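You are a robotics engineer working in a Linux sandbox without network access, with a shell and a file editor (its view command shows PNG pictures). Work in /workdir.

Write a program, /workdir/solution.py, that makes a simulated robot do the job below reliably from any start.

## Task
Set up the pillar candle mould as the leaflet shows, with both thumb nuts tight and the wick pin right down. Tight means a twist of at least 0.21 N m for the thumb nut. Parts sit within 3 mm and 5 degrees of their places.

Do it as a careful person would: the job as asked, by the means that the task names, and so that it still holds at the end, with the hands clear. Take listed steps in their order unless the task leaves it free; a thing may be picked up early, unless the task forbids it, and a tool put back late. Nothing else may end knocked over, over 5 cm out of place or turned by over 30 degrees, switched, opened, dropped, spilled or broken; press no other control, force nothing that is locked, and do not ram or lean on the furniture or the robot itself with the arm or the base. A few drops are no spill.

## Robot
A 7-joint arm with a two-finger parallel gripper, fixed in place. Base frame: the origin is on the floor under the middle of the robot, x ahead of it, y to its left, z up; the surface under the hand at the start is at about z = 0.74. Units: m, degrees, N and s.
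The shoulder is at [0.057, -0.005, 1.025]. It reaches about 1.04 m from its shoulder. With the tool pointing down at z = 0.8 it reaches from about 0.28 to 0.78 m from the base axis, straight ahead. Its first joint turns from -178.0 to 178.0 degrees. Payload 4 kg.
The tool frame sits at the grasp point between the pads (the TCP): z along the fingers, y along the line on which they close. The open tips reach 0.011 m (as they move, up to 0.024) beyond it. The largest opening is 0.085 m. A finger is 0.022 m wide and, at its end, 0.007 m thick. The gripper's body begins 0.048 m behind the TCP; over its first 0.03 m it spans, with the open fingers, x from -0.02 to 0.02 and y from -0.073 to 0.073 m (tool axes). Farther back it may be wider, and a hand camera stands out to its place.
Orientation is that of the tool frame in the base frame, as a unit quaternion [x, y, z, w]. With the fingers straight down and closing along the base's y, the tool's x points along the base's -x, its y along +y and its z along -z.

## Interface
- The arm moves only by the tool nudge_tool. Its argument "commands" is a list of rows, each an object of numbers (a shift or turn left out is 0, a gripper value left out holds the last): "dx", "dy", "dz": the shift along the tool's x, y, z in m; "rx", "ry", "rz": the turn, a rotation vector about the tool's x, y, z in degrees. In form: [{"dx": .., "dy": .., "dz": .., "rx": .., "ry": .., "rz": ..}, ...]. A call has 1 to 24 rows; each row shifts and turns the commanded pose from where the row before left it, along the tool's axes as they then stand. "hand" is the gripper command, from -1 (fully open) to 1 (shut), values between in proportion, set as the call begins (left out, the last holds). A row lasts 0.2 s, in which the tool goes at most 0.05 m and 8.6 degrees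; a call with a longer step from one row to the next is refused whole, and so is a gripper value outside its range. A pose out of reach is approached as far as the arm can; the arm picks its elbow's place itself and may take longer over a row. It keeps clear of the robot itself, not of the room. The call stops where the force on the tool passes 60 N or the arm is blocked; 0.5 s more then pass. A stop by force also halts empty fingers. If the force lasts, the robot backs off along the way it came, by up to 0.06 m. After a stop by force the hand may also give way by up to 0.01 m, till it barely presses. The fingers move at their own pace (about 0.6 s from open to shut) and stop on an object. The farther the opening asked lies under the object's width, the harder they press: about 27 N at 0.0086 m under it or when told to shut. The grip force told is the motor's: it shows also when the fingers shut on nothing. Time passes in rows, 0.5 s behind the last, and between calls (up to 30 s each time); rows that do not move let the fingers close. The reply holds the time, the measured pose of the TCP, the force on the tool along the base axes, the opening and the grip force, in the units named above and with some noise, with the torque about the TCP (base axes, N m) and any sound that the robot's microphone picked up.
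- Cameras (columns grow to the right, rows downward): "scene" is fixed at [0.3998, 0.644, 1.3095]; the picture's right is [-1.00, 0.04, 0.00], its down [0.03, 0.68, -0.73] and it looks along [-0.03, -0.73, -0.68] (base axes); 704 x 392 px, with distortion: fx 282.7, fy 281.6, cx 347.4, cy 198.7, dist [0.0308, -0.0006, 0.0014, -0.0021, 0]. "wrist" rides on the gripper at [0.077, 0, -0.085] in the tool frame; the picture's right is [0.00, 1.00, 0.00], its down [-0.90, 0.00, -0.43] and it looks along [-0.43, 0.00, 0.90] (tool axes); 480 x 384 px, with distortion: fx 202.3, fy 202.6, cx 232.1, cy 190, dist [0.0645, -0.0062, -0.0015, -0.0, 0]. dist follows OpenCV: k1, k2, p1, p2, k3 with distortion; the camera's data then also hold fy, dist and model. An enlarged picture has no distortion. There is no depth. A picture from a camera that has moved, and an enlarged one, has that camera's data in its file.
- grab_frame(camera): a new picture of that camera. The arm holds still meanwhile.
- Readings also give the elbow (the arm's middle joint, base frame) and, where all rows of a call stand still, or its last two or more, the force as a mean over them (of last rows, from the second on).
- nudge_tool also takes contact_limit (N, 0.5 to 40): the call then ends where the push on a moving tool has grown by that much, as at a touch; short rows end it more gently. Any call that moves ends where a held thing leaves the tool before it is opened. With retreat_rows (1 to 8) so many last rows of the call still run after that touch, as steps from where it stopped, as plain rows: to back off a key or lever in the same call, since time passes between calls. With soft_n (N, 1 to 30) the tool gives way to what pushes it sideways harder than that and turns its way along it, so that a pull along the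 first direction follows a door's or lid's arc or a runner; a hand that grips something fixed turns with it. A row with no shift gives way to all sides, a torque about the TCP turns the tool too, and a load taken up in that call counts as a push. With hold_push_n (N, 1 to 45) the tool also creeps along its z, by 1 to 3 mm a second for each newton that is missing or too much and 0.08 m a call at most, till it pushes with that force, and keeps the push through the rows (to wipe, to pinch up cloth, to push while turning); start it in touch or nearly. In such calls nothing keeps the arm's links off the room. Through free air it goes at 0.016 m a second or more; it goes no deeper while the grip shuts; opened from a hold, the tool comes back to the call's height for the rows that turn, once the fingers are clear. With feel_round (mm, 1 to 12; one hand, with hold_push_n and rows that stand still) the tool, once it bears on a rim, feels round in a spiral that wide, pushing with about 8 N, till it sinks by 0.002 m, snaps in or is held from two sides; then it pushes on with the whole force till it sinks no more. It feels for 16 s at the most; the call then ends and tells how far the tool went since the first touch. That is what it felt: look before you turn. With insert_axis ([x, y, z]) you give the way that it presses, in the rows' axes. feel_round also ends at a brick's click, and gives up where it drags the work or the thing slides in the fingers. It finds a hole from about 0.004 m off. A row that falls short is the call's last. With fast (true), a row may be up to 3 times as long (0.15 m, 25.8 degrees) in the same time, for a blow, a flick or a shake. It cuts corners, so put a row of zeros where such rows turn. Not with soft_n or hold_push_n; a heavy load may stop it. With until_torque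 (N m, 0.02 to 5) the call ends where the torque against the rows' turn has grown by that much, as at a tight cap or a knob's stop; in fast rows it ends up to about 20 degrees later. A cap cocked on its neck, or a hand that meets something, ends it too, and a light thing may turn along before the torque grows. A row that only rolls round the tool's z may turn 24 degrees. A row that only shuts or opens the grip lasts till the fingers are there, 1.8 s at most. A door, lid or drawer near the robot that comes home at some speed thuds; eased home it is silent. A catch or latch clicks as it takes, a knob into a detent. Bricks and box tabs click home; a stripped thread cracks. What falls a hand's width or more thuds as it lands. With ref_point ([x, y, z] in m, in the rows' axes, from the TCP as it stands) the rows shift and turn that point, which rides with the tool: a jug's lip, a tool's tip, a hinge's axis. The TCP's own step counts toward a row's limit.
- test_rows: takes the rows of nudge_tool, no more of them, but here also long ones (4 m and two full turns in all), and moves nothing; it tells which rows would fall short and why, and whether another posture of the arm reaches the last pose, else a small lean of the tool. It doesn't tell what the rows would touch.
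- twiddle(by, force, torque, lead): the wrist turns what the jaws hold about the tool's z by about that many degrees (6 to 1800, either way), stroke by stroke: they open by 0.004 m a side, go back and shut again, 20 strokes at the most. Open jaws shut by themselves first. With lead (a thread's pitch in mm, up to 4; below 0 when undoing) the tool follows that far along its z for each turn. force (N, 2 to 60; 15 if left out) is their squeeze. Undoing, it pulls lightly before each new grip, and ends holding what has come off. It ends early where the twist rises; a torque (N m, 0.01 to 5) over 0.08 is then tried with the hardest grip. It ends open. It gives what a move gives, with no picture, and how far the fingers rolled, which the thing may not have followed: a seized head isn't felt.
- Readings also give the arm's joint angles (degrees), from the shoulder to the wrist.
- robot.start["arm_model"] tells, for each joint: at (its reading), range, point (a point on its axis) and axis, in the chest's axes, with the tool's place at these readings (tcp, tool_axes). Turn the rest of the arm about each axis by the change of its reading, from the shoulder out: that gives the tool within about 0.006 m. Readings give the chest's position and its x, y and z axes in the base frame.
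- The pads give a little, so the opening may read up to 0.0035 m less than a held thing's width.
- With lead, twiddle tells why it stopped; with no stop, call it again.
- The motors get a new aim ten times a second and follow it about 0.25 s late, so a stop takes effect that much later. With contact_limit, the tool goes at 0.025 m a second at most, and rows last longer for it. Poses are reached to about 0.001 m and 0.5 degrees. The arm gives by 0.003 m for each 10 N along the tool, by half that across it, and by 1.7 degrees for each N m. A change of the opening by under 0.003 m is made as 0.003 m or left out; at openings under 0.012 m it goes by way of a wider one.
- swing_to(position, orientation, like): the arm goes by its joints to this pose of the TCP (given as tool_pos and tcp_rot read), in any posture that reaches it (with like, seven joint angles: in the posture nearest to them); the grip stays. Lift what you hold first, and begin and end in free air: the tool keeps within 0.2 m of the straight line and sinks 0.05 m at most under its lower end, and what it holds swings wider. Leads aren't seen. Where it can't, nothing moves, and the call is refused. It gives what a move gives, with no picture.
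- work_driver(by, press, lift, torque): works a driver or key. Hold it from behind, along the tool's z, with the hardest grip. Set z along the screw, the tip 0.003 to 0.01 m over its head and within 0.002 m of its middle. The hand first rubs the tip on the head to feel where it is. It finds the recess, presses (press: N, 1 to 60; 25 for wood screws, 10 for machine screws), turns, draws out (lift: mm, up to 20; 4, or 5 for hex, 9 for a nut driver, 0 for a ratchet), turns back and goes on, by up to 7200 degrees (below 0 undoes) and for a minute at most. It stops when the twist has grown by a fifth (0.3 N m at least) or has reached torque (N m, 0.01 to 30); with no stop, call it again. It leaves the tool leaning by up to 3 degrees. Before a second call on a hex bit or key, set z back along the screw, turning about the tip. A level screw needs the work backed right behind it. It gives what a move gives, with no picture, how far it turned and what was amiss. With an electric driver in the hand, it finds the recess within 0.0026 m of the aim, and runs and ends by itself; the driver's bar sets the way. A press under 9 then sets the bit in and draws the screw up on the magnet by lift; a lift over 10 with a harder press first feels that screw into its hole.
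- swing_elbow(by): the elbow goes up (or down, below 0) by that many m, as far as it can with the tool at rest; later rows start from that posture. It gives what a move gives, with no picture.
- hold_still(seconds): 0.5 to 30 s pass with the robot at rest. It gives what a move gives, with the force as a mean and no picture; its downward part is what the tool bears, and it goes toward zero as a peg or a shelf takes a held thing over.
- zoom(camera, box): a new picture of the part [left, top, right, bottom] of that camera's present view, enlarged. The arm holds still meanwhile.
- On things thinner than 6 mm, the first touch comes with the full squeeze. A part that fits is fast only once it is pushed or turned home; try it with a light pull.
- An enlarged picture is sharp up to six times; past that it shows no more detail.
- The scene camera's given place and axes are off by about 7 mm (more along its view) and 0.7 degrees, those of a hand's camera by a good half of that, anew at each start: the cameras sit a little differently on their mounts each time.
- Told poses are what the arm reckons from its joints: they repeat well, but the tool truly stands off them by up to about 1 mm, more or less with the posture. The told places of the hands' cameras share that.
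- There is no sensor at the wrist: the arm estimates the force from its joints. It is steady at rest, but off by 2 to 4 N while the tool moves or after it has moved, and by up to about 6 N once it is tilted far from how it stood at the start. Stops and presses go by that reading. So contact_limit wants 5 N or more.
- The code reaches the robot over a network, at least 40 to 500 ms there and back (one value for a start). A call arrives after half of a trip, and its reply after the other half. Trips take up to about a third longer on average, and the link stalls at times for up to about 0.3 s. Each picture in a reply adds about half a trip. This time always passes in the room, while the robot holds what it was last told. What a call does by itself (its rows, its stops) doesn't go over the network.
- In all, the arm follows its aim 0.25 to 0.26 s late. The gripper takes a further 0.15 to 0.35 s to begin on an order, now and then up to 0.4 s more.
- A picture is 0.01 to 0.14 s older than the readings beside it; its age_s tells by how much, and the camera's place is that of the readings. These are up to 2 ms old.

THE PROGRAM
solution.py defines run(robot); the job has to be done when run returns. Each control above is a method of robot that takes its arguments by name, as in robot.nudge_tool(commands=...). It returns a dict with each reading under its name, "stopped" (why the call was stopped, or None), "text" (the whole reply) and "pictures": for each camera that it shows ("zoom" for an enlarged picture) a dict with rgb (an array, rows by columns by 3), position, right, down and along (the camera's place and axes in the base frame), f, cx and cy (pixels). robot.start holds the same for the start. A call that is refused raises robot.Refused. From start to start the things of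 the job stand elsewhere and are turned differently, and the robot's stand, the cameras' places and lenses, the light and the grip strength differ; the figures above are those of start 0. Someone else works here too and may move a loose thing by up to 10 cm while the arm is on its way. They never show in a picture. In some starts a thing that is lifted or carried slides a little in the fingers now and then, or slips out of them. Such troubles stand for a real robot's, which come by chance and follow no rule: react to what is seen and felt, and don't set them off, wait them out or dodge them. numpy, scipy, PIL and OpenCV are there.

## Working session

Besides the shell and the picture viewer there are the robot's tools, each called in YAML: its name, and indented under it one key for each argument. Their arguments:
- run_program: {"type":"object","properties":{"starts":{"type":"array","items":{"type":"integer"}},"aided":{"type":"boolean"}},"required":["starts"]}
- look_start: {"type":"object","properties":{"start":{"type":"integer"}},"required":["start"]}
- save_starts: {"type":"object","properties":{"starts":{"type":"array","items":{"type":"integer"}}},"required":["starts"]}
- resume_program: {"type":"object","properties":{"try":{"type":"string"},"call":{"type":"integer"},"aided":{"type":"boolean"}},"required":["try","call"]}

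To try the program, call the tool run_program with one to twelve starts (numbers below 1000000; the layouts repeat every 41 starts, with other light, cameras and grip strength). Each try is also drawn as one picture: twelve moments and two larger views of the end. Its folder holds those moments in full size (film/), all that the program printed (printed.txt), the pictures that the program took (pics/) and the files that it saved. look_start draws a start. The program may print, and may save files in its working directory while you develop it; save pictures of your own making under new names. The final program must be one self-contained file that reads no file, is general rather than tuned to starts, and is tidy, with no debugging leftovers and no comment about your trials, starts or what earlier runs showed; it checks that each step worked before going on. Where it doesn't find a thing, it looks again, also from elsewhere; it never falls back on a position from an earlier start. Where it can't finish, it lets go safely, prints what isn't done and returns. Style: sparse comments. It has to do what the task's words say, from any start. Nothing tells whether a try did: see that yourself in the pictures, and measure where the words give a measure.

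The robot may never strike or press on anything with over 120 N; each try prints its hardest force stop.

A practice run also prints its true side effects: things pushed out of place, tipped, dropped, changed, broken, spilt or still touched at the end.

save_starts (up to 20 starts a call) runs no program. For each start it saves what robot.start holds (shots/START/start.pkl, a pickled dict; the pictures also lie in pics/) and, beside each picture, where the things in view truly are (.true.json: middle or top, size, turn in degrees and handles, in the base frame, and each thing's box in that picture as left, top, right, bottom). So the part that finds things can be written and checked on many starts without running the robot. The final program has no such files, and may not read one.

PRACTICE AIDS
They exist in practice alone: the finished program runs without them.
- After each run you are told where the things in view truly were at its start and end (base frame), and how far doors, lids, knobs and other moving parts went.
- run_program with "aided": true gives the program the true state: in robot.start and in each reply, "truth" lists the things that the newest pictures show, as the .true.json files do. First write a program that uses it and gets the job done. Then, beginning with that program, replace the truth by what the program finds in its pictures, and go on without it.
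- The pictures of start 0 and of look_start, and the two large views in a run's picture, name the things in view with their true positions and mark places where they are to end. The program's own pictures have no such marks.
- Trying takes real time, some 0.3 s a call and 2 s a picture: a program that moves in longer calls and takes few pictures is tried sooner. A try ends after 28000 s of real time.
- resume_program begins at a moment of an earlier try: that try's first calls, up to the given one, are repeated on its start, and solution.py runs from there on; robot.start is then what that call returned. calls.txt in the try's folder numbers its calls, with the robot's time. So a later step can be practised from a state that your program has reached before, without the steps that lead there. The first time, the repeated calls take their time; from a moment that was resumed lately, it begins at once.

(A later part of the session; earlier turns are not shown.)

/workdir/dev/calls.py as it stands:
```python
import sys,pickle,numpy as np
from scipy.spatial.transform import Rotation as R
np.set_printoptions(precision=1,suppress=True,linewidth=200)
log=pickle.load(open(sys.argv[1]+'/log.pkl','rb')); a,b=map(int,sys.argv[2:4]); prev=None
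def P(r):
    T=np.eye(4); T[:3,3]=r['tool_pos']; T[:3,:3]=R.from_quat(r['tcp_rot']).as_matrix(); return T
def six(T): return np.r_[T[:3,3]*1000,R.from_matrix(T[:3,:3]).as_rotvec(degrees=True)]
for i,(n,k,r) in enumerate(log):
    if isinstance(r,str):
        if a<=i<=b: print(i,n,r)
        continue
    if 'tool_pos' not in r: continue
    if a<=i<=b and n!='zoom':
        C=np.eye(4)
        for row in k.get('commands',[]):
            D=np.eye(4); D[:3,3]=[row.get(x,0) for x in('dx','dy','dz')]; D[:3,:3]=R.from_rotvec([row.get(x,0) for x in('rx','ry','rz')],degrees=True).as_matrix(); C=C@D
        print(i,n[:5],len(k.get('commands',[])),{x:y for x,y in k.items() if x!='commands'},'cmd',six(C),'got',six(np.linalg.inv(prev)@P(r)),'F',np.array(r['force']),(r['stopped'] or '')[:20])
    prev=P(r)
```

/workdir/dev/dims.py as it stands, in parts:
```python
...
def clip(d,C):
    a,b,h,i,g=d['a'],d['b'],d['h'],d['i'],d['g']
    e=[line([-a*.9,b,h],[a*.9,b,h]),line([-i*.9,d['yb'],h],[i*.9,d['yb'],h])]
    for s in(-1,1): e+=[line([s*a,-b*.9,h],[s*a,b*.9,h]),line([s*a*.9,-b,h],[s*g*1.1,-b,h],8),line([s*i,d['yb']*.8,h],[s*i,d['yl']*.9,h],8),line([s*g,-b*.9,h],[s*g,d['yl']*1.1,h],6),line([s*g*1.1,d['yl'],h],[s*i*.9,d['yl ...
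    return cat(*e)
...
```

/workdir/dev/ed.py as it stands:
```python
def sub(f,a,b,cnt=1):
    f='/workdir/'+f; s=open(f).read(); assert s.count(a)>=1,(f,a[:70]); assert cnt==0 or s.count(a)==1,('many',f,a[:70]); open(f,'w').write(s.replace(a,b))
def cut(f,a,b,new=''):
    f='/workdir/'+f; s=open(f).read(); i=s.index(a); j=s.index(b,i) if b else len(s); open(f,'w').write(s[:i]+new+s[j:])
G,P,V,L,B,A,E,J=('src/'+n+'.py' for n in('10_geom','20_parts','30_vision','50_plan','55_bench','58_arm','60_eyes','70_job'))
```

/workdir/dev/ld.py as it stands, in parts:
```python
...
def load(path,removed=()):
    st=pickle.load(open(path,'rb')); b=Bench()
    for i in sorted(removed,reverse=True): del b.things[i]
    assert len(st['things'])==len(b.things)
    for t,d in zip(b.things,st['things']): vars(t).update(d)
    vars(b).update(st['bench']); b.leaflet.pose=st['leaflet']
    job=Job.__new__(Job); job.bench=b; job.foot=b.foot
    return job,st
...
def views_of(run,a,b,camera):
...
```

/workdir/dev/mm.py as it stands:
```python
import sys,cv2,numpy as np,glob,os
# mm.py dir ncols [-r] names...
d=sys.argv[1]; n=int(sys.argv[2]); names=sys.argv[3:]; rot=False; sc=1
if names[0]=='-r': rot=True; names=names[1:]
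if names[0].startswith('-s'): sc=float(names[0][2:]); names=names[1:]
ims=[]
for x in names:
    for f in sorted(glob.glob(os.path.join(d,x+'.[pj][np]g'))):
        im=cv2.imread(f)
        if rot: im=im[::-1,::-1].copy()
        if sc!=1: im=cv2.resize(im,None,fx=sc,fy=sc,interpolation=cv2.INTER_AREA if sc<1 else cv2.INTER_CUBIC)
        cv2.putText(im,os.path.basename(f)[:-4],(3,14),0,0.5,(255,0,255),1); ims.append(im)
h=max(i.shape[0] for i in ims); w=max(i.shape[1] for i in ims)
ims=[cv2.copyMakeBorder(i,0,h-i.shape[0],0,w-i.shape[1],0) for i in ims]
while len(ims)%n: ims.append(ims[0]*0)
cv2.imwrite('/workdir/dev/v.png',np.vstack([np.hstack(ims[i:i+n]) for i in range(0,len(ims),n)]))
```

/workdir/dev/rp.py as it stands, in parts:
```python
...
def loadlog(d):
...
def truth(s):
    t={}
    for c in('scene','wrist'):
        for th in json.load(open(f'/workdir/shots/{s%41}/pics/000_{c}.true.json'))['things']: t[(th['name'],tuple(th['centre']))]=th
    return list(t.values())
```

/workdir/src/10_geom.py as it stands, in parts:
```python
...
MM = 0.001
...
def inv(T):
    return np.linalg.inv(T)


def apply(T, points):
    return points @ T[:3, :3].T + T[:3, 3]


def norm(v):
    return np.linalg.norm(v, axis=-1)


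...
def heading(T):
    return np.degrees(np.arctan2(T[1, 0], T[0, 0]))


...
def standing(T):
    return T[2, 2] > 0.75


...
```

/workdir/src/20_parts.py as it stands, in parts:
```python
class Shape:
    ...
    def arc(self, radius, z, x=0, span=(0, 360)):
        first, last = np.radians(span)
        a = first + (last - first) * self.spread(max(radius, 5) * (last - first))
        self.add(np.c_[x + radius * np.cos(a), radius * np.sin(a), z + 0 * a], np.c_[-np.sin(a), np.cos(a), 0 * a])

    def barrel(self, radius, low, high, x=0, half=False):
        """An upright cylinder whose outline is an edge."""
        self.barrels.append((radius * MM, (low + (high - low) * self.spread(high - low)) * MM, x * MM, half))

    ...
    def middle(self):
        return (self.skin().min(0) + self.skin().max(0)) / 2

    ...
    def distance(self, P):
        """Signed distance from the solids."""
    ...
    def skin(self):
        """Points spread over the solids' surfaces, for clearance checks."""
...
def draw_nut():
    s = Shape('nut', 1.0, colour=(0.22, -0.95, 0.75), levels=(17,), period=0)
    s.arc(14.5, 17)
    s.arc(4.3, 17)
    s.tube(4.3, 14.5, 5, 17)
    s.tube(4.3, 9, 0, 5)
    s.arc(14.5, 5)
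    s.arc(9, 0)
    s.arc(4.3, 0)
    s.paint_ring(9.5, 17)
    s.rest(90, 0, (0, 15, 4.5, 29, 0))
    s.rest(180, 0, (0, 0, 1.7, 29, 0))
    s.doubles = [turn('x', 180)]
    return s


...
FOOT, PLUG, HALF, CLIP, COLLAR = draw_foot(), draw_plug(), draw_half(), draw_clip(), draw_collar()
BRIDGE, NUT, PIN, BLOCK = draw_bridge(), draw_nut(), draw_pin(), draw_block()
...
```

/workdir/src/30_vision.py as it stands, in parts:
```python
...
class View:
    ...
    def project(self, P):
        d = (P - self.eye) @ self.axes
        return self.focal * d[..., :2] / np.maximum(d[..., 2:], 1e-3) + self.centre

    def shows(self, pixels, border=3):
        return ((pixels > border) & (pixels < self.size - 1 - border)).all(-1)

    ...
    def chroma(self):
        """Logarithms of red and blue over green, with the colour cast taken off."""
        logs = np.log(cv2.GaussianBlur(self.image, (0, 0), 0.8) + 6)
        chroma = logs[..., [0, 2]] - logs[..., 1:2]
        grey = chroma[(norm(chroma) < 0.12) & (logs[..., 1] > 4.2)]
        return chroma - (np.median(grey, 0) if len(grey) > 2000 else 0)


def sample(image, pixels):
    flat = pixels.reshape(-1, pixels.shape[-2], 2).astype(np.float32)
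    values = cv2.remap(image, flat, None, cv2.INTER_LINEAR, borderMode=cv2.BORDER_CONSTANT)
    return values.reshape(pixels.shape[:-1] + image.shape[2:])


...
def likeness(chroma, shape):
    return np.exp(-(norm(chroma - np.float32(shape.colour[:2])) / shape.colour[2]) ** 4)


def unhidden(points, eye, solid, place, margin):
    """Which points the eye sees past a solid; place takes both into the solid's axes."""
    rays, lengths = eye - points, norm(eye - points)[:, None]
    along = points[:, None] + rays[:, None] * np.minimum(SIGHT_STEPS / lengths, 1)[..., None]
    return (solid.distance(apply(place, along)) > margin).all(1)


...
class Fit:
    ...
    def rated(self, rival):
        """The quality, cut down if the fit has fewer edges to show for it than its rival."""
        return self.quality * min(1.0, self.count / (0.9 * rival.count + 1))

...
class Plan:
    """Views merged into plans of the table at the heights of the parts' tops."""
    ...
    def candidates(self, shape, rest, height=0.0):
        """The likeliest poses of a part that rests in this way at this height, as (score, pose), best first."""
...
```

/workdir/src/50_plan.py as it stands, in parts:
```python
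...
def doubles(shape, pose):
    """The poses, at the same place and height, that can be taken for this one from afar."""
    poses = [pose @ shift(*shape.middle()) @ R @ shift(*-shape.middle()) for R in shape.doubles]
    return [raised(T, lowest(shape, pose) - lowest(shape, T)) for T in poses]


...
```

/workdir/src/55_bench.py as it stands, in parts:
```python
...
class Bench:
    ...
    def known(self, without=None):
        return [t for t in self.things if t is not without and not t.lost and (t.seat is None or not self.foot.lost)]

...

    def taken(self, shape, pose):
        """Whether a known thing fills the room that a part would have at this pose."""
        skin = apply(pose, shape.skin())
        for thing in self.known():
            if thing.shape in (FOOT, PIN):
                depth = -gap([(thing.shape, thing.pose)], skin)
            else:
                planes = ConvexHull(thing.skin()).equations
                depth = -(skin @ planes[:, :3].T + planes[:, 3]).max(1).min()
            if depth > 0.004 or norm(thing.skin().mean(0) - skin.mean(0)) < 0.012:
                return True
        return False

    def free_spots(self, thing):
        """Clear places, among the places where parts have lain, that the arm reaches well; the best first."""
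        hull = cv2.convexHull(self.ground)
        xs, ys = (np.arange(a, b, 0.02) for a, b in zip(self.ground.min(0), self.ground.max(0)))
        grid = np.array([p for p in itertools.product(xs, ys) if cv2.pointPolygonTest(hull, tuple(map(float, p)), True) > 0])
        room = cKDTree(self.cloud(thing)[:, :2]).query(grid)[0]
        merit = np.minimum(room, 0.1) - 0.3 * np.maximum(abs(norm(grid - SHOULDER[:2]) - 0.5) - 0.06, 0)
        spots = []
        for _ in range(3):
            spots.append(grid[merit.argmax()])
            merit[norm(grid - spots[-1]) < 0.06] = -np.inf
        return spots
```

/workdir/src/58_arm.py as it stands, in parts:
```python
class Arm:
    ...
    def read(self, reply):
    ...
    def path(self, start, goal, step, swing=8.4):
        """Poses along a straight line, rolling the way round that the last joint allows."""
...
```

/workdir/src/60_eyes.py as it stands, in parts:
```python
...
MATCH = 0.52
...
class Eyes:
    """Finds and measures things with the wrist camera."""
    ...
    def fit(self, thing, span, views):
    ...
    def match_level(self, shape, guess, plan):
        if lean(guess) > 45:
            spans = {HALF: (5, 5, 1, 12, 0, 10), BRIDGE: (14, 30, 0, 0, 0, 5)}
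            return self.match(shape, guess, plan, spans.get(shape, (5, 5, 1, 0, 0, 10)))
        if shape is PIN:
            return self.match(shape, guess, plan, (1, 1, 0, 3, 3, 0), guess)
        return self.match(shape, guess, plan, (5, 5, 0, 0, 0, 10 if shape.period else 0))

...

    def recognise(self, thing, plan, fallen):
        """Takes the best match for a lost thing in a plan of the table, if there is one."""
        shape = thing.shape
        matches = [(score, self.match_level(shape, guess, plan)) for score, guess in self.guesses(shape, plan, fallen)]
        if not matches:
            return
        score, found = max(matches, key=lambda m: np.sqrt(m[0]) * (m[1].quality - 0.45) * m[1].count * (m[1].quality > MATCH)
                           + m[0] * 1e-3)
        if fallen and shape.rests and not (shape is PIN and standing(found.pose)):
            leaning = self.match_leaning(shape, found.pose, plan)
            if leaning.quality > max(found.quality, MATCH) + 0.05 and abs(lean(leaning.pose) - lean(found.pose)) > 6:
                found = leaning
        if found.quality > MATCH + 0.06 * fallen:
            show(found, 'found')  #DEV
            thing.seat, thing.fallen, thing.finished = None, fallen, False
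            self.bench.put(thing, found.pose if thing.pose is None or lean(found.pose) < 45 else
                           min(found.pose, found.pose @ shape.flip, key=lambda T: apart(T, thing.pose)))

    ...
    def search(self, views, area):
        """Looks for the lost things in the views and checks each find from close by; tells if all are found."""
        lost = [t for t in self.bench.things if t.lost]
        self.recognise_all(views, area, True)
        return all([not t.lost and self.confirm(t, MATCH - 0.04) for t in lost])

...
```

```bash
cd /workdir && grep -v " match \|checkpoint" runs/023_start18/notes.txt | cut -c1-150 | sed 's/foot_top.*//' | head -70
```

```text
#401 o1 see nut q0.05 n164 d <-1.3 -1.5 -0.0|-0.0 0.0 0.0> err[-200.5 -138.6 31.5] tilt=0 
#401 o2 freer nut q0.04 n164 d <-0.2 5.5 0.3|-0.0 0.0 0.0> err[-199.4 -131.5 31.9] tilt=0 
#410 o3 found nut q0.60 n135 d <-0.0 0.2 -0.1|-0.2 -0.0 0.6> err[-61.1 54.7 -105.6] tilt=0 
#412 o4 see nut q0.12 n85 d <5.9 0.4 0.0|0.0 0.0 -0.2> err[-54.6 55.8 -105.6] tilt=0 
#412 o5 freer nut q0.22 n77 d <6.8 2.8 0.1|0.0 0.0 1.4> err[-53.7 58.2 -105.5] tilt=0 
#412 o6 freer nut q0.58 n132 d <-5.1 -0.1 0.0|-0.6 15.4 1.1> err[-65.6 55.3 -105.6] tilt=0 
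#412 plan nut inf
#412 plan nut 5.9
#415 o7 see nut q0.07 n66 d <4.4 -0.2 -0.0|0.0 0.0 0.1> err[-59.9 56.5 -105.6] tilt=0 
#415 o8 freer nut q0.11 n68 d <3.8 -0.2 -0.1|0.0 0.0 0.1> err[-60.5 56.5 -105.7] tilt=0 
#415 o9 freer nut q0.31 n68 d <2.6 -0.8 -0.5|-0.4 6.1 -1.4> err[-61.8 55.9 -106.1] tilt=0 
#415 o10 own nut q0.11 n67 d <3.9 -0.1 -0.0|0.0 0.0 0.2> err[-60.5 56.6 -105.6] tilt=0 
#415 o11 rival nut q0.07 n75 d <-3.9 2.1 -0.0|-0.0 0.0 0.7> err[60.4 -54.6 -105.7] tilt=0 
#415 SETBACK the nut is not where it was
#417 o12 see nut q0.55 n123 d <1.0 0.0 -0.0|0.0 0.0 -0.0> err[-63.4 56.8 -105.6] tilt=0 
#417 o13 freer nut q0.42 n124 d <-0.8 0.2 -0.0|0.0 0.0 0.1> err[-65.2 56.9 -105.6] tilt=0 
#453 o14 found nut q0.60 n504 d <-5.2 -1.2 0.6|0.0 0.0 4.2> err[-4.8 2.1 1.1] tilt=90 
#455 o15 see nut q0.51 n131 d <-0.1 -0.8 -0.0|0.0 0.0 -0.2> err[-4.7 1.6 1.1] tilt=90 
#455 o16 freer nut q0.51 n131 d <-0.2 -0.8 -0.3|0.0 0.0 -0.2> err[-4.8 1.7 0.8] tilt=90 
#455 o17 freer nut q0.42 n147 d <2.2 -1.5 1.5|0.3 -8.5 -0.7> err[-2.5 0.9 2.6] tilt=90 
#455 plan nut 5.63
#459 o18 see nut q0.51 n126 d <-0.1 -0.5 0.0|0.0 0.0 0.1> err[-4.8 1.1 1.1] tilt=90 
#459 o19 freer nut q0.38 n126 d <-0.2 -0.5 -0.3|0.0 0.0 1.1> err[-5.0 1.1 0.8] tilt=90 
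#459 o20 freer nut q0.63 n135 d <-0.6 0.5 0.3|-0.0 2.9 0.1> err[-5.4 2.2 1.4] tilt=90 
#461 o21 see nut q0.30 n126 d <-0.3 0.1 0.0|0.0 0.0 -0.8> err[-5.6 2.2 1.4] tilt=90 
#461 o22 freer nut q0.33 n126 d <-0.4 -0.2 -0.7|0.0 0.0 -0.6> err[-5.8 1.9 0.7] tilt=90 
#461 o23 freer nut q0.32 n137 d <2.8 -1.4 2.3|-0.1 -10.8 -0.5> err[-2.6 0.8 3.6] tilt=90 
#461 o24 own nut q0.45 n257 d <-0.1 -1.6 0.3|-0.0 0.0 0.2> err[-5.4 0.5 1.7] tilt=90 
#461 o25 rival nut q0.51 n264 d <-5.2 1.8 0.5|0.0 0.0 0.3> err[0.2 -0.3 1.6] tilt=90 
#461 SETBACK the nut is not where it was
#463 o26 see nut q0.49 n139 d <0.7 -2.1 -0.0|0.0 0.0 -1.2> err[-4.7 0.0 1.4] tilt=90 
#463 o27 freer nut q0.49 n139 d <0.6 -1.9 0.2|0.0 0.0 -0.9> err[-4.7 0.3 1.6] tilt=90 
#463 o28 freer nut q0.58 n131 d <1.5 -1.7 -0.6|-0.3 -3.2 -0.0> err[-3.9 0.4 0.7] tilt=90 
#499 o29 found nut q0.67 n542 d <0.0 0.9 -1.2|0.0 0.0 -3.7> err[0.3 -2.1 -0.7] tilt=90 
#501 o30 see nut q0.80 n129 d <-1.3 1.4 0.0|0.0 0.0 -0.4> err[-0.9 -0.7 0.5] tilt=90 
#501 plan nut 9.24
#505 o31 see nut q0.92 n156 d <-0.1 -0.1 -0.0|0.0 0.0 0.1> err[-0.9 -0.8 0.5] tilt=90 
#507 o32 see nut q0.49 n167 d <1.6 -0.2 -0.0|0.0 0.0 -1.4> err[0.6 -1.0 0.5] tilt=90 
#507 o33 freer nut q0.78 n167 d <0.1 -0.2 -1.1|0.0 0.0 -0.3> err[-0.9 -1.0 -0.6] tilt=90 
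#509 down [-0.1 0.1 0.1]mm [1.0 1.3 2.2]
#510 grip 0.03 [0.7 1.4 2.4]
#511 o34 held nut q0.71 n156 d <1.5 0.0 0.0|0.0 -1.6 0.3> err[0.3 0.0 -0.7] tilt=90 
#513 plan nut 0
#516 o35 held nut q0.78 n155 d <0.0 0.0 0.0|-0.0 0.1 0.0> err[0.2 0.6 -0.6] tilt=2 
#516 o36 held nut q0.85 n157 d <0.4 0.1 1.0|-0.0 1.4 0.0> err[0.8 0.6 0.3] tilt=2 
#518 stopped stopped in row 6: the force on the tool changed by as much a [2.2 -0.1 1.3]
#518 set down <0.3 1.0 1.5|0.1 0.0 -0.1> [2.2 -0.1 1.3]
#521 plan nut 0
#524 o37 see nut q0.86 n179 d <-0.0 1.5 0.0|0.0 0.0 0.0> err[-0.8 0.8 0.5] tilt=0 
#526 o38 see nut q0.77 n167 d <0.7 -0.7 0.0|0.0 0.0 0.0> err[-0.2 0.1 0.5] tilt=0 
#528 down [0.0 -0.8 1.0]mm [0.6 2.0 0.8]
#529 grip 0.03 [0.6 1.9 0.9]
#530 o39 held nut q0.88 n146 d <-0.0 0.4 0.0|0.0 0.0 -0.2> err[-0.2 0.3 0.5] tilt=0 
#534 o40 held nut q0.90 n146 d <0.0 -0.0 -0.0|-0.1 0.1 0.0> err[0.8 -0.0 -0.4] tilt=0 
#534 o41 held nut q0.89 n147 d <-0.1 -0.0 0.1|-0.1 0.0 0.0> err[0.7 -0.0 -0.3] tilt=0 
#535 o42 see foot q0.90 n189 d <-0.1 -0.5 -0.0|0.0 0.0 -0.2> err[-0.4 0.7 0.0] tilt=0 
#537 o43 held nut q0.92 n146 d <0.0 0.0 -0.0|-0.0 -0.0 0.0> err[0.4 -1.1 0.5] tilt=0 
#537 o44 held nut q0.91 n147 d <-0.1 0.0 0.1|-0.1 -0.1 -0.0> err[0.3 -1.0 0.6] tilt=0 
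#539 in 0 0 7 [0.6 0.3 0.4]mm [1.2 1.2 5.0]
#541 o45 see nut q0.80 n164 d <-0.0 -0.1 -0.4|-0.0 0.0 -0.0> err[0.1 0.7 0.2] tilt=0 
#541 twiddle {'by': 1800} None 980 6 slack 3.97 [0.1 -0.1 32.1]mm
#543 o46 see nut q0.79 n165 d <-0.1 -0.0 0.1|-0.0 0.0 -0.0> err[-0.0 0.7 -0.2] tilt=0 
#543 twiddle {'by': np.float64(1122.4)} None 710 5 slack 1.6 [0.3 0.4 34.3]mm
#548 o47 see nut q0.88 n168 d <0.1 -0.3 -0.0|-0.0 0.0 -0.0> err[0.1 0.4 -0.2] tilt=0 
#550 o48 see nut q0.88 n166 d <0.1 0.4 0.0|-0.0 0.0 -0.0> err[0.2 0.8 -0.2] tilt=0 
#552 down [-0.1 -0.5 0.0]mm [0.7 0.6 0.9]
#554 o49 see nut q0.86 n165 d <-0.2 -0.1 -0.1|-0.0 0.0 -0.0> err[-0.1 0.7 -0.7] tilt=0 
#554 twiddle {'by': np.float64(412.4000000000001)} None 412 3 slack 0.0552 [0.4 0.2 30.0]mm
#556 o50 see nut q0.83 n163 d <-0.2 -0.4 -0.2|-0.0 0.0 -0.0> err[-0.3 0.3 0.0] tilt=0 
#556 twiddle {'by': 720, 'torque': 0.29} the twist at the wrist rose to the torque asked for 115 3 slack -0.198 [-0.0 0.2 30.3]mm
```

```bash
cd /workdir && grep " match " runs/023_start18/notes.txt | awk '{k=$1; c[k]++; if (c[k]<=7) print}' | cut -c1-100; python3 dev/calls.py runs/023_start18 0 500 2>/dev/null | wc -l; python3 dev/mm.py runs/023_start18 1 -s0.55 o003 o014 o029
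```

```text
#410 match nut 0.167 139 <199.0 148.7 754.6|-13.7 90.0 0.0>
#410 match nut 0.46 118 <543.6 147.2 769.9|5.2 90.0 0.0>
#410 match nut 0.511 134 <539.6 147.8 768.7|71.8 63.4 64.4>
#410 match nut 0.411 116 <552.5 146.0 773.8|149.2 72.2 133.8>
#410 match nut 0.429 125 <539.6 149.3 771.7|-95.5 75.9 -109.9>
#410 match nut 0.503 136 <539.5 148.0 768.8|-71.7 64.2 -82.5>
#410 match nut 0.507 125 <539.6 145.2 767.5|-41.6 71.1 -46.6>
#453 match nut 0.495 653 <520.1 -404.9 740.0|0.0 0.0 0.0>
#453 match nut 0.598 504 <517.2 -416.0 755.1|-74.8 90.0 0.0>
#453 match nut 0.464 849 <519.8 -406.9 757.0|180.0 0.0 180.0>
#453 match nut 0.115 216 <619.6 104.1 755.4|0.0 0.0 0.0>
#453 match nut 0.0434 116 <613.3 93.0 769.9|123.7 90.0 0.0>
#453 match nut 0.0834 424 <622.1 88.7 772.4|180.0 0.0 180.0>
#453 match nut 0.493 516 <518.3 -413.1 755.2|66.5 62.5 144.0>
#472 match nut 0.43 1088 <521.1 -405.2 740.0|0.0 0.0 0.0>
#472 match nut 0.571 752 <524.0 -394.9 754.6|104.7 90.0 0.0>
#472 match nut 0.354 252 <686.4 -348.6 754.4|-178.5 90.0 0.0>
#472 match nut 0.254 306 <685.8 -452.5 754.4|-177.5 90.0 0.0>
#472 match nut 0.22 321 <719.7 -452.3 754.6|179.9 90.0 0.0>
#472 match nut 0.42 1430 <520.9 -405.2 757.0|180.0 0.0 180.0>
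#472 match nut 0.584 764 <524.5 -394.8 755.3|90.8 64.9 -13.9>
#499 match nut 0.446 660 <520.5 -404.6 740.0|0.0 0.0 0.0>
#499 match nut 0.667 542 <523.1 -395.7 753.3|104.9 90.0 0.0>
#499 match nut 0.448 876 <519.6 -406.3 757.0|180.0 0.0 180.0>
#499 match nut 0.0835 218 <619.9 102.2 755.4|0.0 0.0 0.0>
#499 match nut 0.109 144 <602.8 77.2 769.9|-45.2 90.0 0.0>
#499 match nut 0.73 524 <523.1 -395.9 751.5|90.3 65.1 -15.0>
#499 match nut 0.52 534 <522.9 -395.0 752.3|109.3 78.4 1.1>
0
```

View /workdir/dev/v.png

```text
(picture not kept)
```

```bash
cd /workdir && cat dev/rp.py | head -30; cat > dev/t_fall.py <<'E'
# offline regression: recognise fallen parts from logged circle views
exec(open('/workdir/dev/ld.py').read())
import warnings; warnings.simplefilter('ignore')
TN=dict(plug=('mould plug',(0,0,11)),half=('mould half',(13.9,0,40)),clip=('mould clip',(0,0,30)),collar=('pouring collar',(0,0,10.5)),bridge=('mould bridge',(0,0,11)),nut=('thumb nut',(0,0,8.5)),pin=('wick pin',(0,0,64.3)))
def cases():
    out=[]
    for run in sorted(glob.glob('runs/0[12]*'))+sorted(glob.glob('runs/0[3-9]*')):
        if int(run[5:8])<19 or not os.path.exists(run+'/log.pkl'): continue
        states=sorted(glob.glob(run+'/state*.pkl'))
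        if not states or int(states[0][-7:-4])>0: continue
        log=loadlog(run); ns=[int(s[-7:-4]) for s in states]+[len(log)]
        if 'truth' not in log[0][2]: continue
        for s,a,b in zip(states,ns,ns[1:]):
            try: job,st=load(s)
            except Exception: continue
            lost=[t for t in job.bench.things if t.lost]
            if job.bench.ground is None or len(lost)!=1 or lost[0].shape.name not in TN: continue
            wide=[i for i in range(a+1,min(b+1,len(log))) if log[i][0]=='zoom' and log[i][1]['box'] in([0,10,256,215],[224,10,480,215])]
            if len(wide)>=6: out.append((run,s,wide[0],wide[5],lost[0].shape.name))
    return out
def one(c):
    run,s,a,b,name=c
    job,st=load(s); e=Eyes.__new__(Eyes); e.bench=job.bench
    views=views_of(run,a,b,st['camera']); t=next(t for t in job.bench.things if t.lost); p=t.skin().mean(0)
    got=[]
    globals()['show']=lambda fit,tag: got.append(fit)
    t0=time.time(); e.recognise(t,Plan(views,p[:2]-0.22,p[:2]+0.22),True)
    tr=[x for v in views for x in (v.truth['things'] if isinstance(v.truth,dict) else v.truth) if x['name']==TN[name][0]]
    tr=[x for x in tr if not any(k is not t and k.shape is t.shape and norm(apply(k.pose,np.array(TN[name][1])*MM)-x['centre'])<0.006 for k in job.bench.things)]
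    line='%s %s %s'%(run[5:],s[-7:-4],name)
    if t.lost: line+=' NOT FOUND'+(' (truth %s tilt %s)'%(tr[0]['centre'],tr[0].get('tilt')) if tr else ' (not in view)')
    elif not tr: line+=' FALSE q%.2f n%d'%(got[-1].quality,got[-1].count)
    else:
        c=apply(t.pose,np.array(TN[name][1])*MM); x=min(tr,key=lambda x:norm(c-x['centre']))
        tilt=np.degrees(np.arccos(np.clip(t.pose[2,2],-1,1)))
        line+=' q%.2f n%d err %s tilt %d/%s yaw %d/%s'%(got[-1].quality,got[-1].count,((c-x['centre'])*1000).round(1),tilt,x.get('tilt',0),heading(t.pose),x['yaw'])+(' BAD' if norm(c-x['centre'])>0.0035 else '')
    if got and 'tint' in dir(e): line+=' tint %.2f'%e.tint(got[-1],Plan(views,p[:2]-0.01,p[:2]+0.01))
    return line+' %ds'%(time.time()-t0)
if __name__=='__main__':
    import multiprocessing as mp
    cv2.setNumThreads(1)
    cs=[c for c in cases() if len(sys.argv)<2 or re.search(sys.argv[1],c[0]+' '+c[4])]
    print(len(cs),flush=True)
    with mp.Pool(2) as P:
        for l in P.imap(one,cs): print(l,flush=True)
E
OMP_NUM_THREADS=1 OPENBLAS_NUM_THREADS=1 timeout 570 python3 dev/t_fall.py 2>&1 | tail -70
```

```text
import pickle,cv2,json,glob,numpy as np,sys,os
def loadlog(d):
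    log=pickle.load(open(d+'/log.pkl','rb'))
    files=sorted((f for f in glob.glob(d+'/pics/*.png') if int(os.path.basename(f).split('_')[0])>0),key=lambda f:int(os.path.basename(f).split('_')[0]))
    k=0
    for i,(name,kw,rep) in enumerate(log):
        if isinstance(rep,str): continue
        for c,p in rep['pictures'].items():
            if i==0: p['file']=f'{d}/pics/000_{c}.png'
            elif k<len(files): p['file']=files[k]; k+=1
    return log
def rgb(p):
    p=dict(p); p['rgb']=cv2.imread(p['file'])[:,:,::-1].copy(); return p
def pics(log): return [rgb(p) for n,k,r in log[1:] if not isinstance(r,str) for p in r['pictures'].values()]
def truth(s):
    t={}
    for c in('scene','wrist'):
        for th in json.load(open(f'/workdir/shots/{s%41}/pics/000_{c}.true.json'))['things']: t[(th['name'],tuple(th['centre']))]=th
    return list(t.values())
58
019_start10 229 collar q0.84 n1228 err [-0.5  0.2  0.5] tilt 0/0 yaw 0/-127.0 18s
019_start13 088 half q0.78 n953 err [ 0.2 -0.8  0.3] tilt 89/90 yaw -1/0.0 26s
019_start13 263 bridge q0.87 n2088 err [-0.1  0.3  0. ] tilt 0/0 yaw 121/-58.0 48s
019_start6 030 plug q0.81 n433 err [0.4 0.3 0. ] tilt 0/0 yaw 0/-34.0 9s
020_start12 064 half q0.76 n1067 err [0.2 0.7 0. ] tilt 0/0 yaw -44/-45.0 25s
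020_start12 139 clip q0.77 n758 err [ 0.2 -0.3  0.2] tilt 89/90 yaw -104/-14.0 33s
020_start12 248 collar q0.75 n1205 err [-0.1  0.7  0.5] tilt 0/0 yaw 0/-122.0 13s
020_start12 314 nut FALSE q0.68 n924 7s
020_start12 338 nut FALSE q0.87 n703 11s
020_start12 397 nut FALSE q0.84 n1084 8s
020_start12 438 nut NOT FOUND (not in view) 4s
020_start14 065 half NOT FOUND (truth [0.505, 0.342, 0.754] tilt 90) 17s
020_start14 172 clip q0.83 n731 err [-0.4 -0.   0.4] tilt 90/90 yaw 9/10.0 33s
020_start14 259 collar q0.80 n1144 err [-0.2  0.1  0.5] tilt 0/0 yaw 0/101.0 12s
020_start14 298 bridge q0.83 n1820 err [-0.1 -0.2  0. ] tilt 0/0 yaw 84/-95.0 51s
020_start14 343 nut NOT FOUND (truth [0.221, 0.077, 0.054] tilt 0) 3s
020_start15 030 plug q0.91 n471 err [-0.4  1.1  0. ] tilt 0/0 yaw 0/-103.0 9s
020_start15 081 half NOT FOUND (truth [0.536, 0.113, 0.764] tilt 106) 19s
020_start15 215 clip q0.89 n533 err [0.5 0.6 0.2] tilt 89/90 yaw -101/-102.0 32s
020_start15 247 clip q0.81 n450 err [-0.6  0.8  0. ] tilt 0/0 yaw -69/-68.0 25s
020_start15 296 clip q0.72 n719 err [-0.9  0.7 -0.3] tilt 90/90 yaw -93/-20.0 31s
020_start15 348 clip q0.81 n604 err [-1.   0.8  0. ] tilt 0/0 yaw -60/-61.0 26s
020_start15 423 bridge q0.86 n1928 err [0.1 0.9 0. ] tilt 0/0 yaw 86/-93.0 61s
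020_start15 469 nut q0.74 n1040 err [1.2 1.1 0.5] tilt 0/0 yaw 0/-88.0 13s
020_start15 517 nut q0.86 n543 err [1.  1.5 1.6] tilt 7/0 yaw -2/177.0 9s
020_start15 589 pin q0.84 n748 err [0.3 0.2 0.5] tilt 1/3 yaw 32/-60.0 7s
020_start8 084 plug q0.91 n450 err [0.1 0.1 0. ] tilt 0/0 yaw 0/-128.0 10s
020_start8 230 clip q0.89 n487 err [ 0.5 -0.   0. ] tilt 0/0 yaw 178/177.0 25s
020_start8 255 clip q0.81 n610 err [ 0.3 -0.1  0. ] tilt 0/0 yaw 173/174.0 27s
021_start16 116 clip q0.83 n620 err [ 0.  -0.8  0. ] tilt 0/0 yaw -105/-106.0 27s
021_start16 172 clip q0.92 n433 err [ 0.6 -0.4  0.3] tilt 90/90 yaw 45/46.0 26s
021_start16 285 bridge q0.82 n1231 err [ 0.  -0.1 -0.6] tilt 89/90 yaw 78/-102.0 43s
021_start18 117 clip q0.79 n645 err [-1.3  0.2  0. ] tilt 90/90 yaw 43/5.0 29s
021_start18 201 clip q0.84 n593 err [ 0.   0.4 -0.2] tilt 71/70 yaw -114/-88.0 30s
021_start18 273 clip q0.79 n640 err [-1.3  0.6  0. ] tilt 0/0 yaw -117/-119.0 28s
021_start18 354 bridge q0.77 n1662 err [-2.1 -0.4  0. ] tilt 89/90 yaw -80/-81.0 50s
021_start8 162 clip q0.80 n482 err [-0.5  0.1 -0.1] tilt 90/90 yaw 69/159.0 30s
021_start8 224 clip q0.82 n601 err [ 0.2 -0.2 -0. ] tilt 0/0 yaw -86/-87.0 27s
022_start16 117 clip q0.86 n814 err [-0.4  0.5  0.2] tilt 89/90 yaw -116/-117.0 31s
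022_start16 178 clip q0.88 n596 err [ 0.7  0.6 -0. ] tilt 0/0 yaw -81/-82.0 28s
022_start16 276 bridge q0.88 n1982 err [-0.3 -0.1 -0. ] tilt 0/0 yaw 89/-91.0 48s
022_start16 320 nut q0.68 n1102 err [-0.2 -0.2  0.5] tilt 180/180 yaw 180/87.0 13s
022_start16 342 nut q0.78 n1045 err [-0.2 -0.7  0.5] tilt 0/180 yaw 0/85.0 14s
022_start18 118 clip q0.83 n602 err [-0.9 -0.4  0. ] tilt 0/0 yaw -86/-86.0 24s
```

```bash
cd /workdir && cat > dev/t_y.py <<'E'
__name__='x'
exec(open('/workdir/dev/t_fall.py').read())
def note(*a): print('  ',*[fmt(v) if isinstance(v,np.ndarray) else round(float(v),2) if isinstance(v,float) else v for v in a])
for c in cases():
    if re.search(sys.argv[1],c[1]): print(one(c))
E
timeout 500 python3 dev/t_y.py "020_start14/state065|020_start15/state081|020_start12/state314" 2>&1 | cut -c1-120 | tail -60; grep "found" runs/020_start14/notes.txt runs/020_start15/notes.txt runs/020_start12/notes.txt | grep -v "#2[56] " | grep "half\|start12.*nut" | cut -c1-170
```

```text
   match nut 0.6 672 <704.2 -128.5 740.0|0.0 0.0 0.0>
   match nut 0.35 555 <712.2 -127.5 754.6|-169.9 90.0 0.0>
   match nut 0.68 924 <704.3 -127.9 757.0|180.0 0.0 180.0>
   match nut 0.69 906 <705.0 -128.0 754.9|-175.1 3.2 179.2>
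   match nut 0.69 906 <704.3 -128.0 756.4|-173.0 9.9 179.8>
   match nut 0.68 904 <704.3 -128.1 756.5|-174.3 10.2 177.5>
   match nut 0.69 911 <704.5 -128.4 755.6|-177.3 9.6 178.7>
   match nut 0.73 910 <705.4 -128.4 754.0|-179.0 0.9 -179.0>
   match nut 0.72 910 <705.2 -128.1 754.4|-176.8 1.4 -179.1>
   match nut 0.7 912 <704.9 -128.3 754.4|-175.0 8.1 -178.6>
   match nut 0.73 915 <705.6 -128.6 752.8|-178.7 2.0 -179.0>
020_start12 314 nut FALSE q0.68 n924 7s
   match half 0.21 340 <515.8 -32.8 740.0|0.0 0.0 46.6>
   match half 0.43 294 <457.1 401.1 767.9|-93.8 79.7 -86.2>
   match half 0.22 295 <504.5 -25.3 756.3|7.9 13.4 36.7>
   match half 0.22 317 <507.6 -34.7 747.3|4.3 11.5 36.2>
   match half 0.22 275 <507.1 -47.8 750.9|0.2 18.8 47.8>
   match half 0.24 259 <518.1 -49.0 760.4|-8.4 16.3 47.5>
   match half 0.24 295 <534.0 -3.4 750.1|2.6 -43.8 57.5>
   match half 0.27 310 <532.6 -4.0 749.7|8.0 -42.5 51.2>
   match half 0.23 308 <505.4 -34.5 745.2|5.6 12.4 34.5>
   match half 0.27 302 <533.8 -3.1 749.7|5.7 -44.4 52.7>
020_start14 065 half NOT FOUND (truth [0.505, 0.342, 0.754] tilt 90) 15s
   match half 0.25 684 <718.4 248.9 767.6|89.0 88.6 91.0>
   match half 0.25 241 <439.3 39.5 755.4|0.0 0.0 153.3>
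   match half 0.26 820 <529.9 153.6 755.4|0.0 0.0 -114.6>
   match half 0.27 242 <437.7 36.2 768.7|10.3 0.5 154.1>
   match half 0.26 308 <443.6 39.3 758.8|0.6 2.6 155.8>
   match half 0.29 294 <444.2 43.7 757.2|-5.3 2.0 152.9>
   match half 0.29 194 <453.0 74.1 776.0|-45.2 -4.8 155.2>
   match half 0.25 316 <442.6 54.8 761.9|-6.5 -3.1 152.8>
   match half 0.22 302 <424.4 35.0 765.8|16.9 -8.3 152.5>
   match half 0.33 264 <442.2 43.0 755.0|-4.2 0.9 153.8>
   match half 0.32 312 <443.7 43.5 755.9|-5.4 2.0 153.6>
020_start15 081 half NOT FOUND (truth [0.536, 0.113, 0.764] tilt 106) 17s
runs/020_start14/notes.txt:#76 o27 found half q0.86 n595 d <0.1 4.7 0.1|11.5 0.1 -1.0> err[0.2 -0.1 -0.3] tilt=90 foot_top_z=[0.732, 0.776]
runs/020_start15/notes.txt:#92 o33 found half q0.82 n1086 d <0.0 -0.0 -0.1|-0.0 0.1 -0.0> err[-0.1 2.0 2.9] tilt=106 foot_top_z=[0.74, 0.789]
runs/020_start12/notes.txt:#75 o27 found half q0.76 n1067 d <-0.0 0.5 0.0|0.0 0.0 1.8> err[-0.4 0.7 0.0] tilt=0 foot_top_z=[0.74, 0.82]
runs/020_start12/notes.txt:#325 o128 found nut q0.73 n915 d <-0.4 0.2 -1.2|0.2 1.0 0.0> 
runs/020_start12/notes.txt:#349 o134 found nut q0.87 n703 d <-0.5 0.1 0.0|0.0 0.0 0.0> 
runs/020_start12/notes.txt:#408 o150 found nut q0.84 n1084 d <0.1 0.2 0.0|0.0 0.0 0.0> 
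runs/020_start12/notes.txt:#449 o161 found nut q0.72 n142 d <-0.0 -0.1 -0.1|-0.0 0.2 0.8> 
```

```bash
cd /workdir && cat > dev/t_y.py <<'E'
__name__='x'
exec(open('/workdir/dev/t_fall.py').read())
for run,s,a,b,name in cases():
    if not re.search(sys.argv[1],s): continue
    job,st=load(s); e=Eyes.__new__(Eyes); e.bench=job.bench
    views=views_of(run,a,b,st['camera']); t=next(t for t in job.bench.things if t.lost); p=t.skin().mean(0)
    plan=Plan(views,p[:2]-0.22,p[:2]+0.22); print(s,a,b,p)
    for h in (0,FOOT.levels[0]):
      for rest in [np.eye(4)]+[r for r,_ in t.shape.rests]:
        for sc,T in plan.candidates(t.shape,rest,h):
            if sc>0.15: print('  ',h,round(float(sc),2),fmt(T),apply(T,t.shape.middle()).round(3),job.bench.taken(t.shape,T))
E
timeout 500 python3 dev/t_y.py "020_start14/state065|020_start15/state081" 2>&1 | cut -c1-120 | tail -60; grep "^#76 match" runs/020_start14/notes.txt | head -8 | cut -c1-100; grep "^#92 match" runs/020_start15/notes.txt | head -8 | cut -c1-100
```

```text
runs/020_start14/state065.pkl 69 76 [0.54819344 0.18720299 0.93797827]
   0 0.76 <598.2 92.2 740.0|0.0 0.0 16.2> [0.611 0.096 0.78 ] True
   0 0.38 <524.4 -31.5 740.0|0.0 0.0 59.5> [ 0.531 -0.02   0.78 ] False
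   0 0.37 <530.7 328.5 740.0|0.0 0.0 -51.9> [0.539 0.318 0.78 ] True
   0 0.35 <544.4 376.0 740.0|0.0 0.0 -89.7> [0.545 0.362 0.78 ] True
   0 0.57 <466.2 331.5 767.6|-8.2 90.0 0.0> [0.506 0.337 0.754] True
   0 0.35 <465.9 310.6 767.6|4.9 90.0 0.0> [0.506 0.307 0.754] True
   0 0.34 <479.9 311.0 767.6|-16.3 90.0 0.0> [0.518 0.322 0.754] True
   0 0.33 <459.5 406.0 767.6|-0.0 90.0 0.0> [0.499 0.406 0.754] False
   0 0.43 <471.2 326.0 740.0|-163.7 -90.0 0.0> [0.509 0.337 0.754] True
   0 0.42 <461.2 364.0 740.0|-171.8 -90.0 0.0> [0.501 0.37  0.754] True
   0 0.41 <467.1 313.1 740.0|-175.9 -90.0 0.0> [0.507 0.316 0.754] True
   0 0.4 <532.2 405.4 740.0|11.8 -90.0 0.0> [0.493 0.397 0.754] True
   0.0154 0.62 <595.7 97.2 755.4|0.0 0.0 21.6> [0.609 0.102 0.795] True
   0.0154 0.38 <753.2 171.0 755.4|0.0 0.0 -3.2> [0.767 0.17  0.795] False
   0.0154 0.36 <525.7 332.2 755.4|0.0 0.0 -51.9> [0.534 0.321 0.795] True
   0.0154 0.35 <540.7 369.7 755.4|0.0 0.0 75.7> [0.544 0.383 0.795] False
   0.0154 0.58 <468.7 327.8 783.0|-8.2 90.0 0.0> [0.508 0.333 0.769] True
   0.0154 0.36 <469.6 310.6 783.0|-4.1 90.0 0.0> [0.509 0.313 0.769] True
   0.0154 0.3 <541.8 402.3 783.0|176.3 90.0 0.0> [0.502 0.4   0.769] False
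   0.0154 0.29 <466.2 346.5 783.0|-8.2 90.0 0.0> [0.506 0.352 0.769] True
   0.0154 0.43 <513.7 292.7 755.4|-82.0 -90.0 0.0> [0.508 0.332 0.769] True
   0.0154 0.39 <467.0 310.3 755.4|179.2 -90.0 0.0> [0.507 0.31  0.769] True
   0.0154 0.37 <462.4 376.5 755.4|-171.8 -90.0 0.0> [0.502 0.382 0.769] True
   0.0154 0.35 <727.0 223.5 755.4|180.0 -90.0 0.0> [0.767 0.223 0.769] False
runs/020_start15/state081.pkl 85 92 [0.53824918 0.21435586 0.9379934 ]
   0 0.74 <644.5 129.4 740.0|0.0 0.0 167.6> [0.631 0.132 0.78 ] True
   0 0.39 <432.0 28.1 740.0|0.0 0.0 151.4> [0.42  0.035 0.78 ] True
   0 0.35 <479.5 151.9 740.0|0.0 0.0 81.1> [0.482 0.165 0.78 ] True
   0 0.33 <528.2 150.6 740.0|0.0 0.0 -116.8> [0.522 0.138 0.78 ] True
   0 0.47 <493.5 120.3 767.6|4.9 90.0 0.0> [0.533 0.117 0.754] True
   0 0.33 <576.9 142.8 767.6|-179.6 90.0 0.0> [0.537 0.143 0.754] True
   0 0.32 <574.3 73.7 767.6|-175.5 90.0 0.0> [0.534 0.077 0.754] True
   0 0.3 <715.8 249.4 767.6|-0.0 90.0 0.0> [0.756 0.249 0.754] False
   0 0.46 <570.5 110.0 740.0|-4.5 -90.0 0.0> [0.531 0.113 0.754] True
   0 0.31 <339.4 150.7 740.0|-90.2 -90.0 0.0> [0.339 0.191 0.754] True
   0 0.29 <554.5 196.8 740.0|20.0 -90.0 0.0> [0.517 0.183 0.754] True
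   0 0.26 <491.0 25.3 740.0|-175.9 -90.0 0.0> [0.531 0.028 0.754] True
   0.0154 0.58 <642.0 135.6 755.4|0.0 0.0 173.0> [0.628 0.137 0.795] True
   0.0154 0.36 <438.2 40.6 755.4|0.0 0.0 156.8> [0.426 0.046 0.795] False
   0.0154 0.31 <613.2 93.1 755.4|0.0 0.0 118.9> [0.607 0.105 0.795] True
   0.0154 0.31 <528.2 154.4 755.4|0.0 0.0 -116.8> [0.522 0.142 0.795] False
   0.0154 0.36 <494.7 124.0 783.0|4.9 90.0 0.0> [0.534 0.121 0.769] True
   0.0154 0.31 <575.6 150.7 783.0|176.3 90.0 0.0> [0.536 0.148 0.769] True
   0.0154 0.29 <503.8 77.4 783.0|-8.2 90.0 0.0> [0.543 0.083 0.769] True
   0.0154 0.29 <790.6 221.6 783.0|-179.6 90.0 0.0> [0.751 0.222 0.769] False
   0.0154 0.51 <492.2 119.0 755.4|175.1 -90.0 0.0> [0.532 0.116 0.769] True
   0.0154 0.34 <346.9 148.2 755.4|-90.2 -90.0 0.0> [0.347 0.188 0.769] True
   0.0154 0.31 <564.8 188.8 755.4|11.8 -90.0 0.0> [0.526 0.181 0.769] False
   0.0154 0.3 <532.1 174.2 755.4|93.5 -90.0 0.0> [0.534 0.134 0.769] True
#76 match half 0.211 340 <515.8 -32.8 740.0|0.0 0.0 46.6>
#76 match half 0.281 619 <527.9 324.1 740.0|0.0 0.0 -47.7>
#76 match half 0.22 308 <546.5 380.0 740.0|0.0 0.0 -98.8>
#76 match half 0.856 595 <465.9 334.2 767.4|90.5 78.5 97.7>
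#76 match half 0.295 819 <466.5 312.5 767.4|89.5 81.6 85.6>
#76 match half 0.35 687 <472.4 315.8 767.5|-88.6 87.6 -75.1>
#76 match half 0.426 294 <457.1 401.1 767.9|-93.8 79.7 -86.2>
#76 match half 0.544 631 <466.5 339.3 740.6|-94.3 -81.5 -78.0>
#92 match half 0.253 684 <718.4 248.9 767.6|89.0 88.6 91.0>
#92 match half 0.259 820 <529.9 153.6 755.4|0.0 0.0 -114.6>
#92 match half 0.406 998 <498.6 120.0 783.0|-92.7 76.3 -92.2>
#92 match half 0.352 731 <503.6 76.2 782.7|-90.5 81.1 -81.3>
#92 match half 0.517 1059 <496.1 116.9 755.1|-88.2 -87.7 -93.1>
#92 match half 0.267 1365 <538.7 169.1 755.3|87.2 -77.7 0.6>
#92 match half 0.465 771 <498.8 133.9 762.7|-81.8 -45.9 -99.6>
#92 match half 0.796 1089 <493.9 119.2 765.7|-176.6 -73.8 -8.7>
```

```bash
cd /workdir && python3 - <<'E'
exec(open('dev/ed.py').read())
cut(B,"    def taken(self","    def free_spots",'''    def taken(self, shape, pose):
        """Whether known things fill much of the room that a part would have at this pose."""
        skin = apply(pose, shape.skin())
        inside = np.zeros(len(skin), bool)
        for thing in self.known():
            if norm(thing.skin().mean(0) - skin.mean(0)) < 0.012:
                return True
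            if thing.shape in (FOOT, PIN):
                inside |= thing.shape.distance(apply(inv(thing.pose), skin)) < -MM
            else:
                planes = ConvexHull(thing.skin()).equations
                inside |= (skin @ planes[:, :3].T + planes[:, 3]).max(1) < -MM
        return inside.mean() > 0.22

''')
sub(P,'''    s.arc(4.3, 0)
''','''    s.arc(4.3, 0)
    s.barrel(14.5, 6, 16)
    s.barrel(9, 0.5, 4.5)
''')
sub(E,'''        if fallen and shape.rests and not (shape is PIN and standing(found.pose)):
''','''        if fallen:
            rivals = [self.match_level(shape, T, plan) for T in doubles(shape, found.pose)]
            found = max([found] + rivals, key=lambda fit, own=found: fit.rated(own))
        if fallen and shape.rests and not (shape is PIN and standing(found.pose)):
''')
sub(E,'''        if found.quality > MATCH + 0.06 * fallen:
''','''        if found.quality > MATCH + 0.06 * fallen and self.tint(found) > -1:
''')
sub(E,"    def recognise(self",'''    @staticmethod
    def tint(fit, plan=None):
        """How much of a fitted part's surface has its colour in the views."""
        shape, shares = fit.shape, []
        for view in fit.views:
            points = shape.skin()[unhidden(shape.skin(), apply(inv(fit.pose), view.eye), shape, np.eye(4), 0.2 * MM)]
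            pixels = view.project(apply(fit.pose, points))
            shares += list(likeness(sample(view.chroma(), pixels), shape)[view.shows(pixels)])
        return sum(shares) / (len(shares) + 1)

    def recognise(self''')
E
(OMP_NUM_THREADS=1 OPENBLAS_NUM_THREADS=1 python3 dev/t_fall.py > dev/fall.txt 2>&1 &) ; sleep 575; wc -l dev/fall.txt
```

```text
45 dev/fall.txt
```

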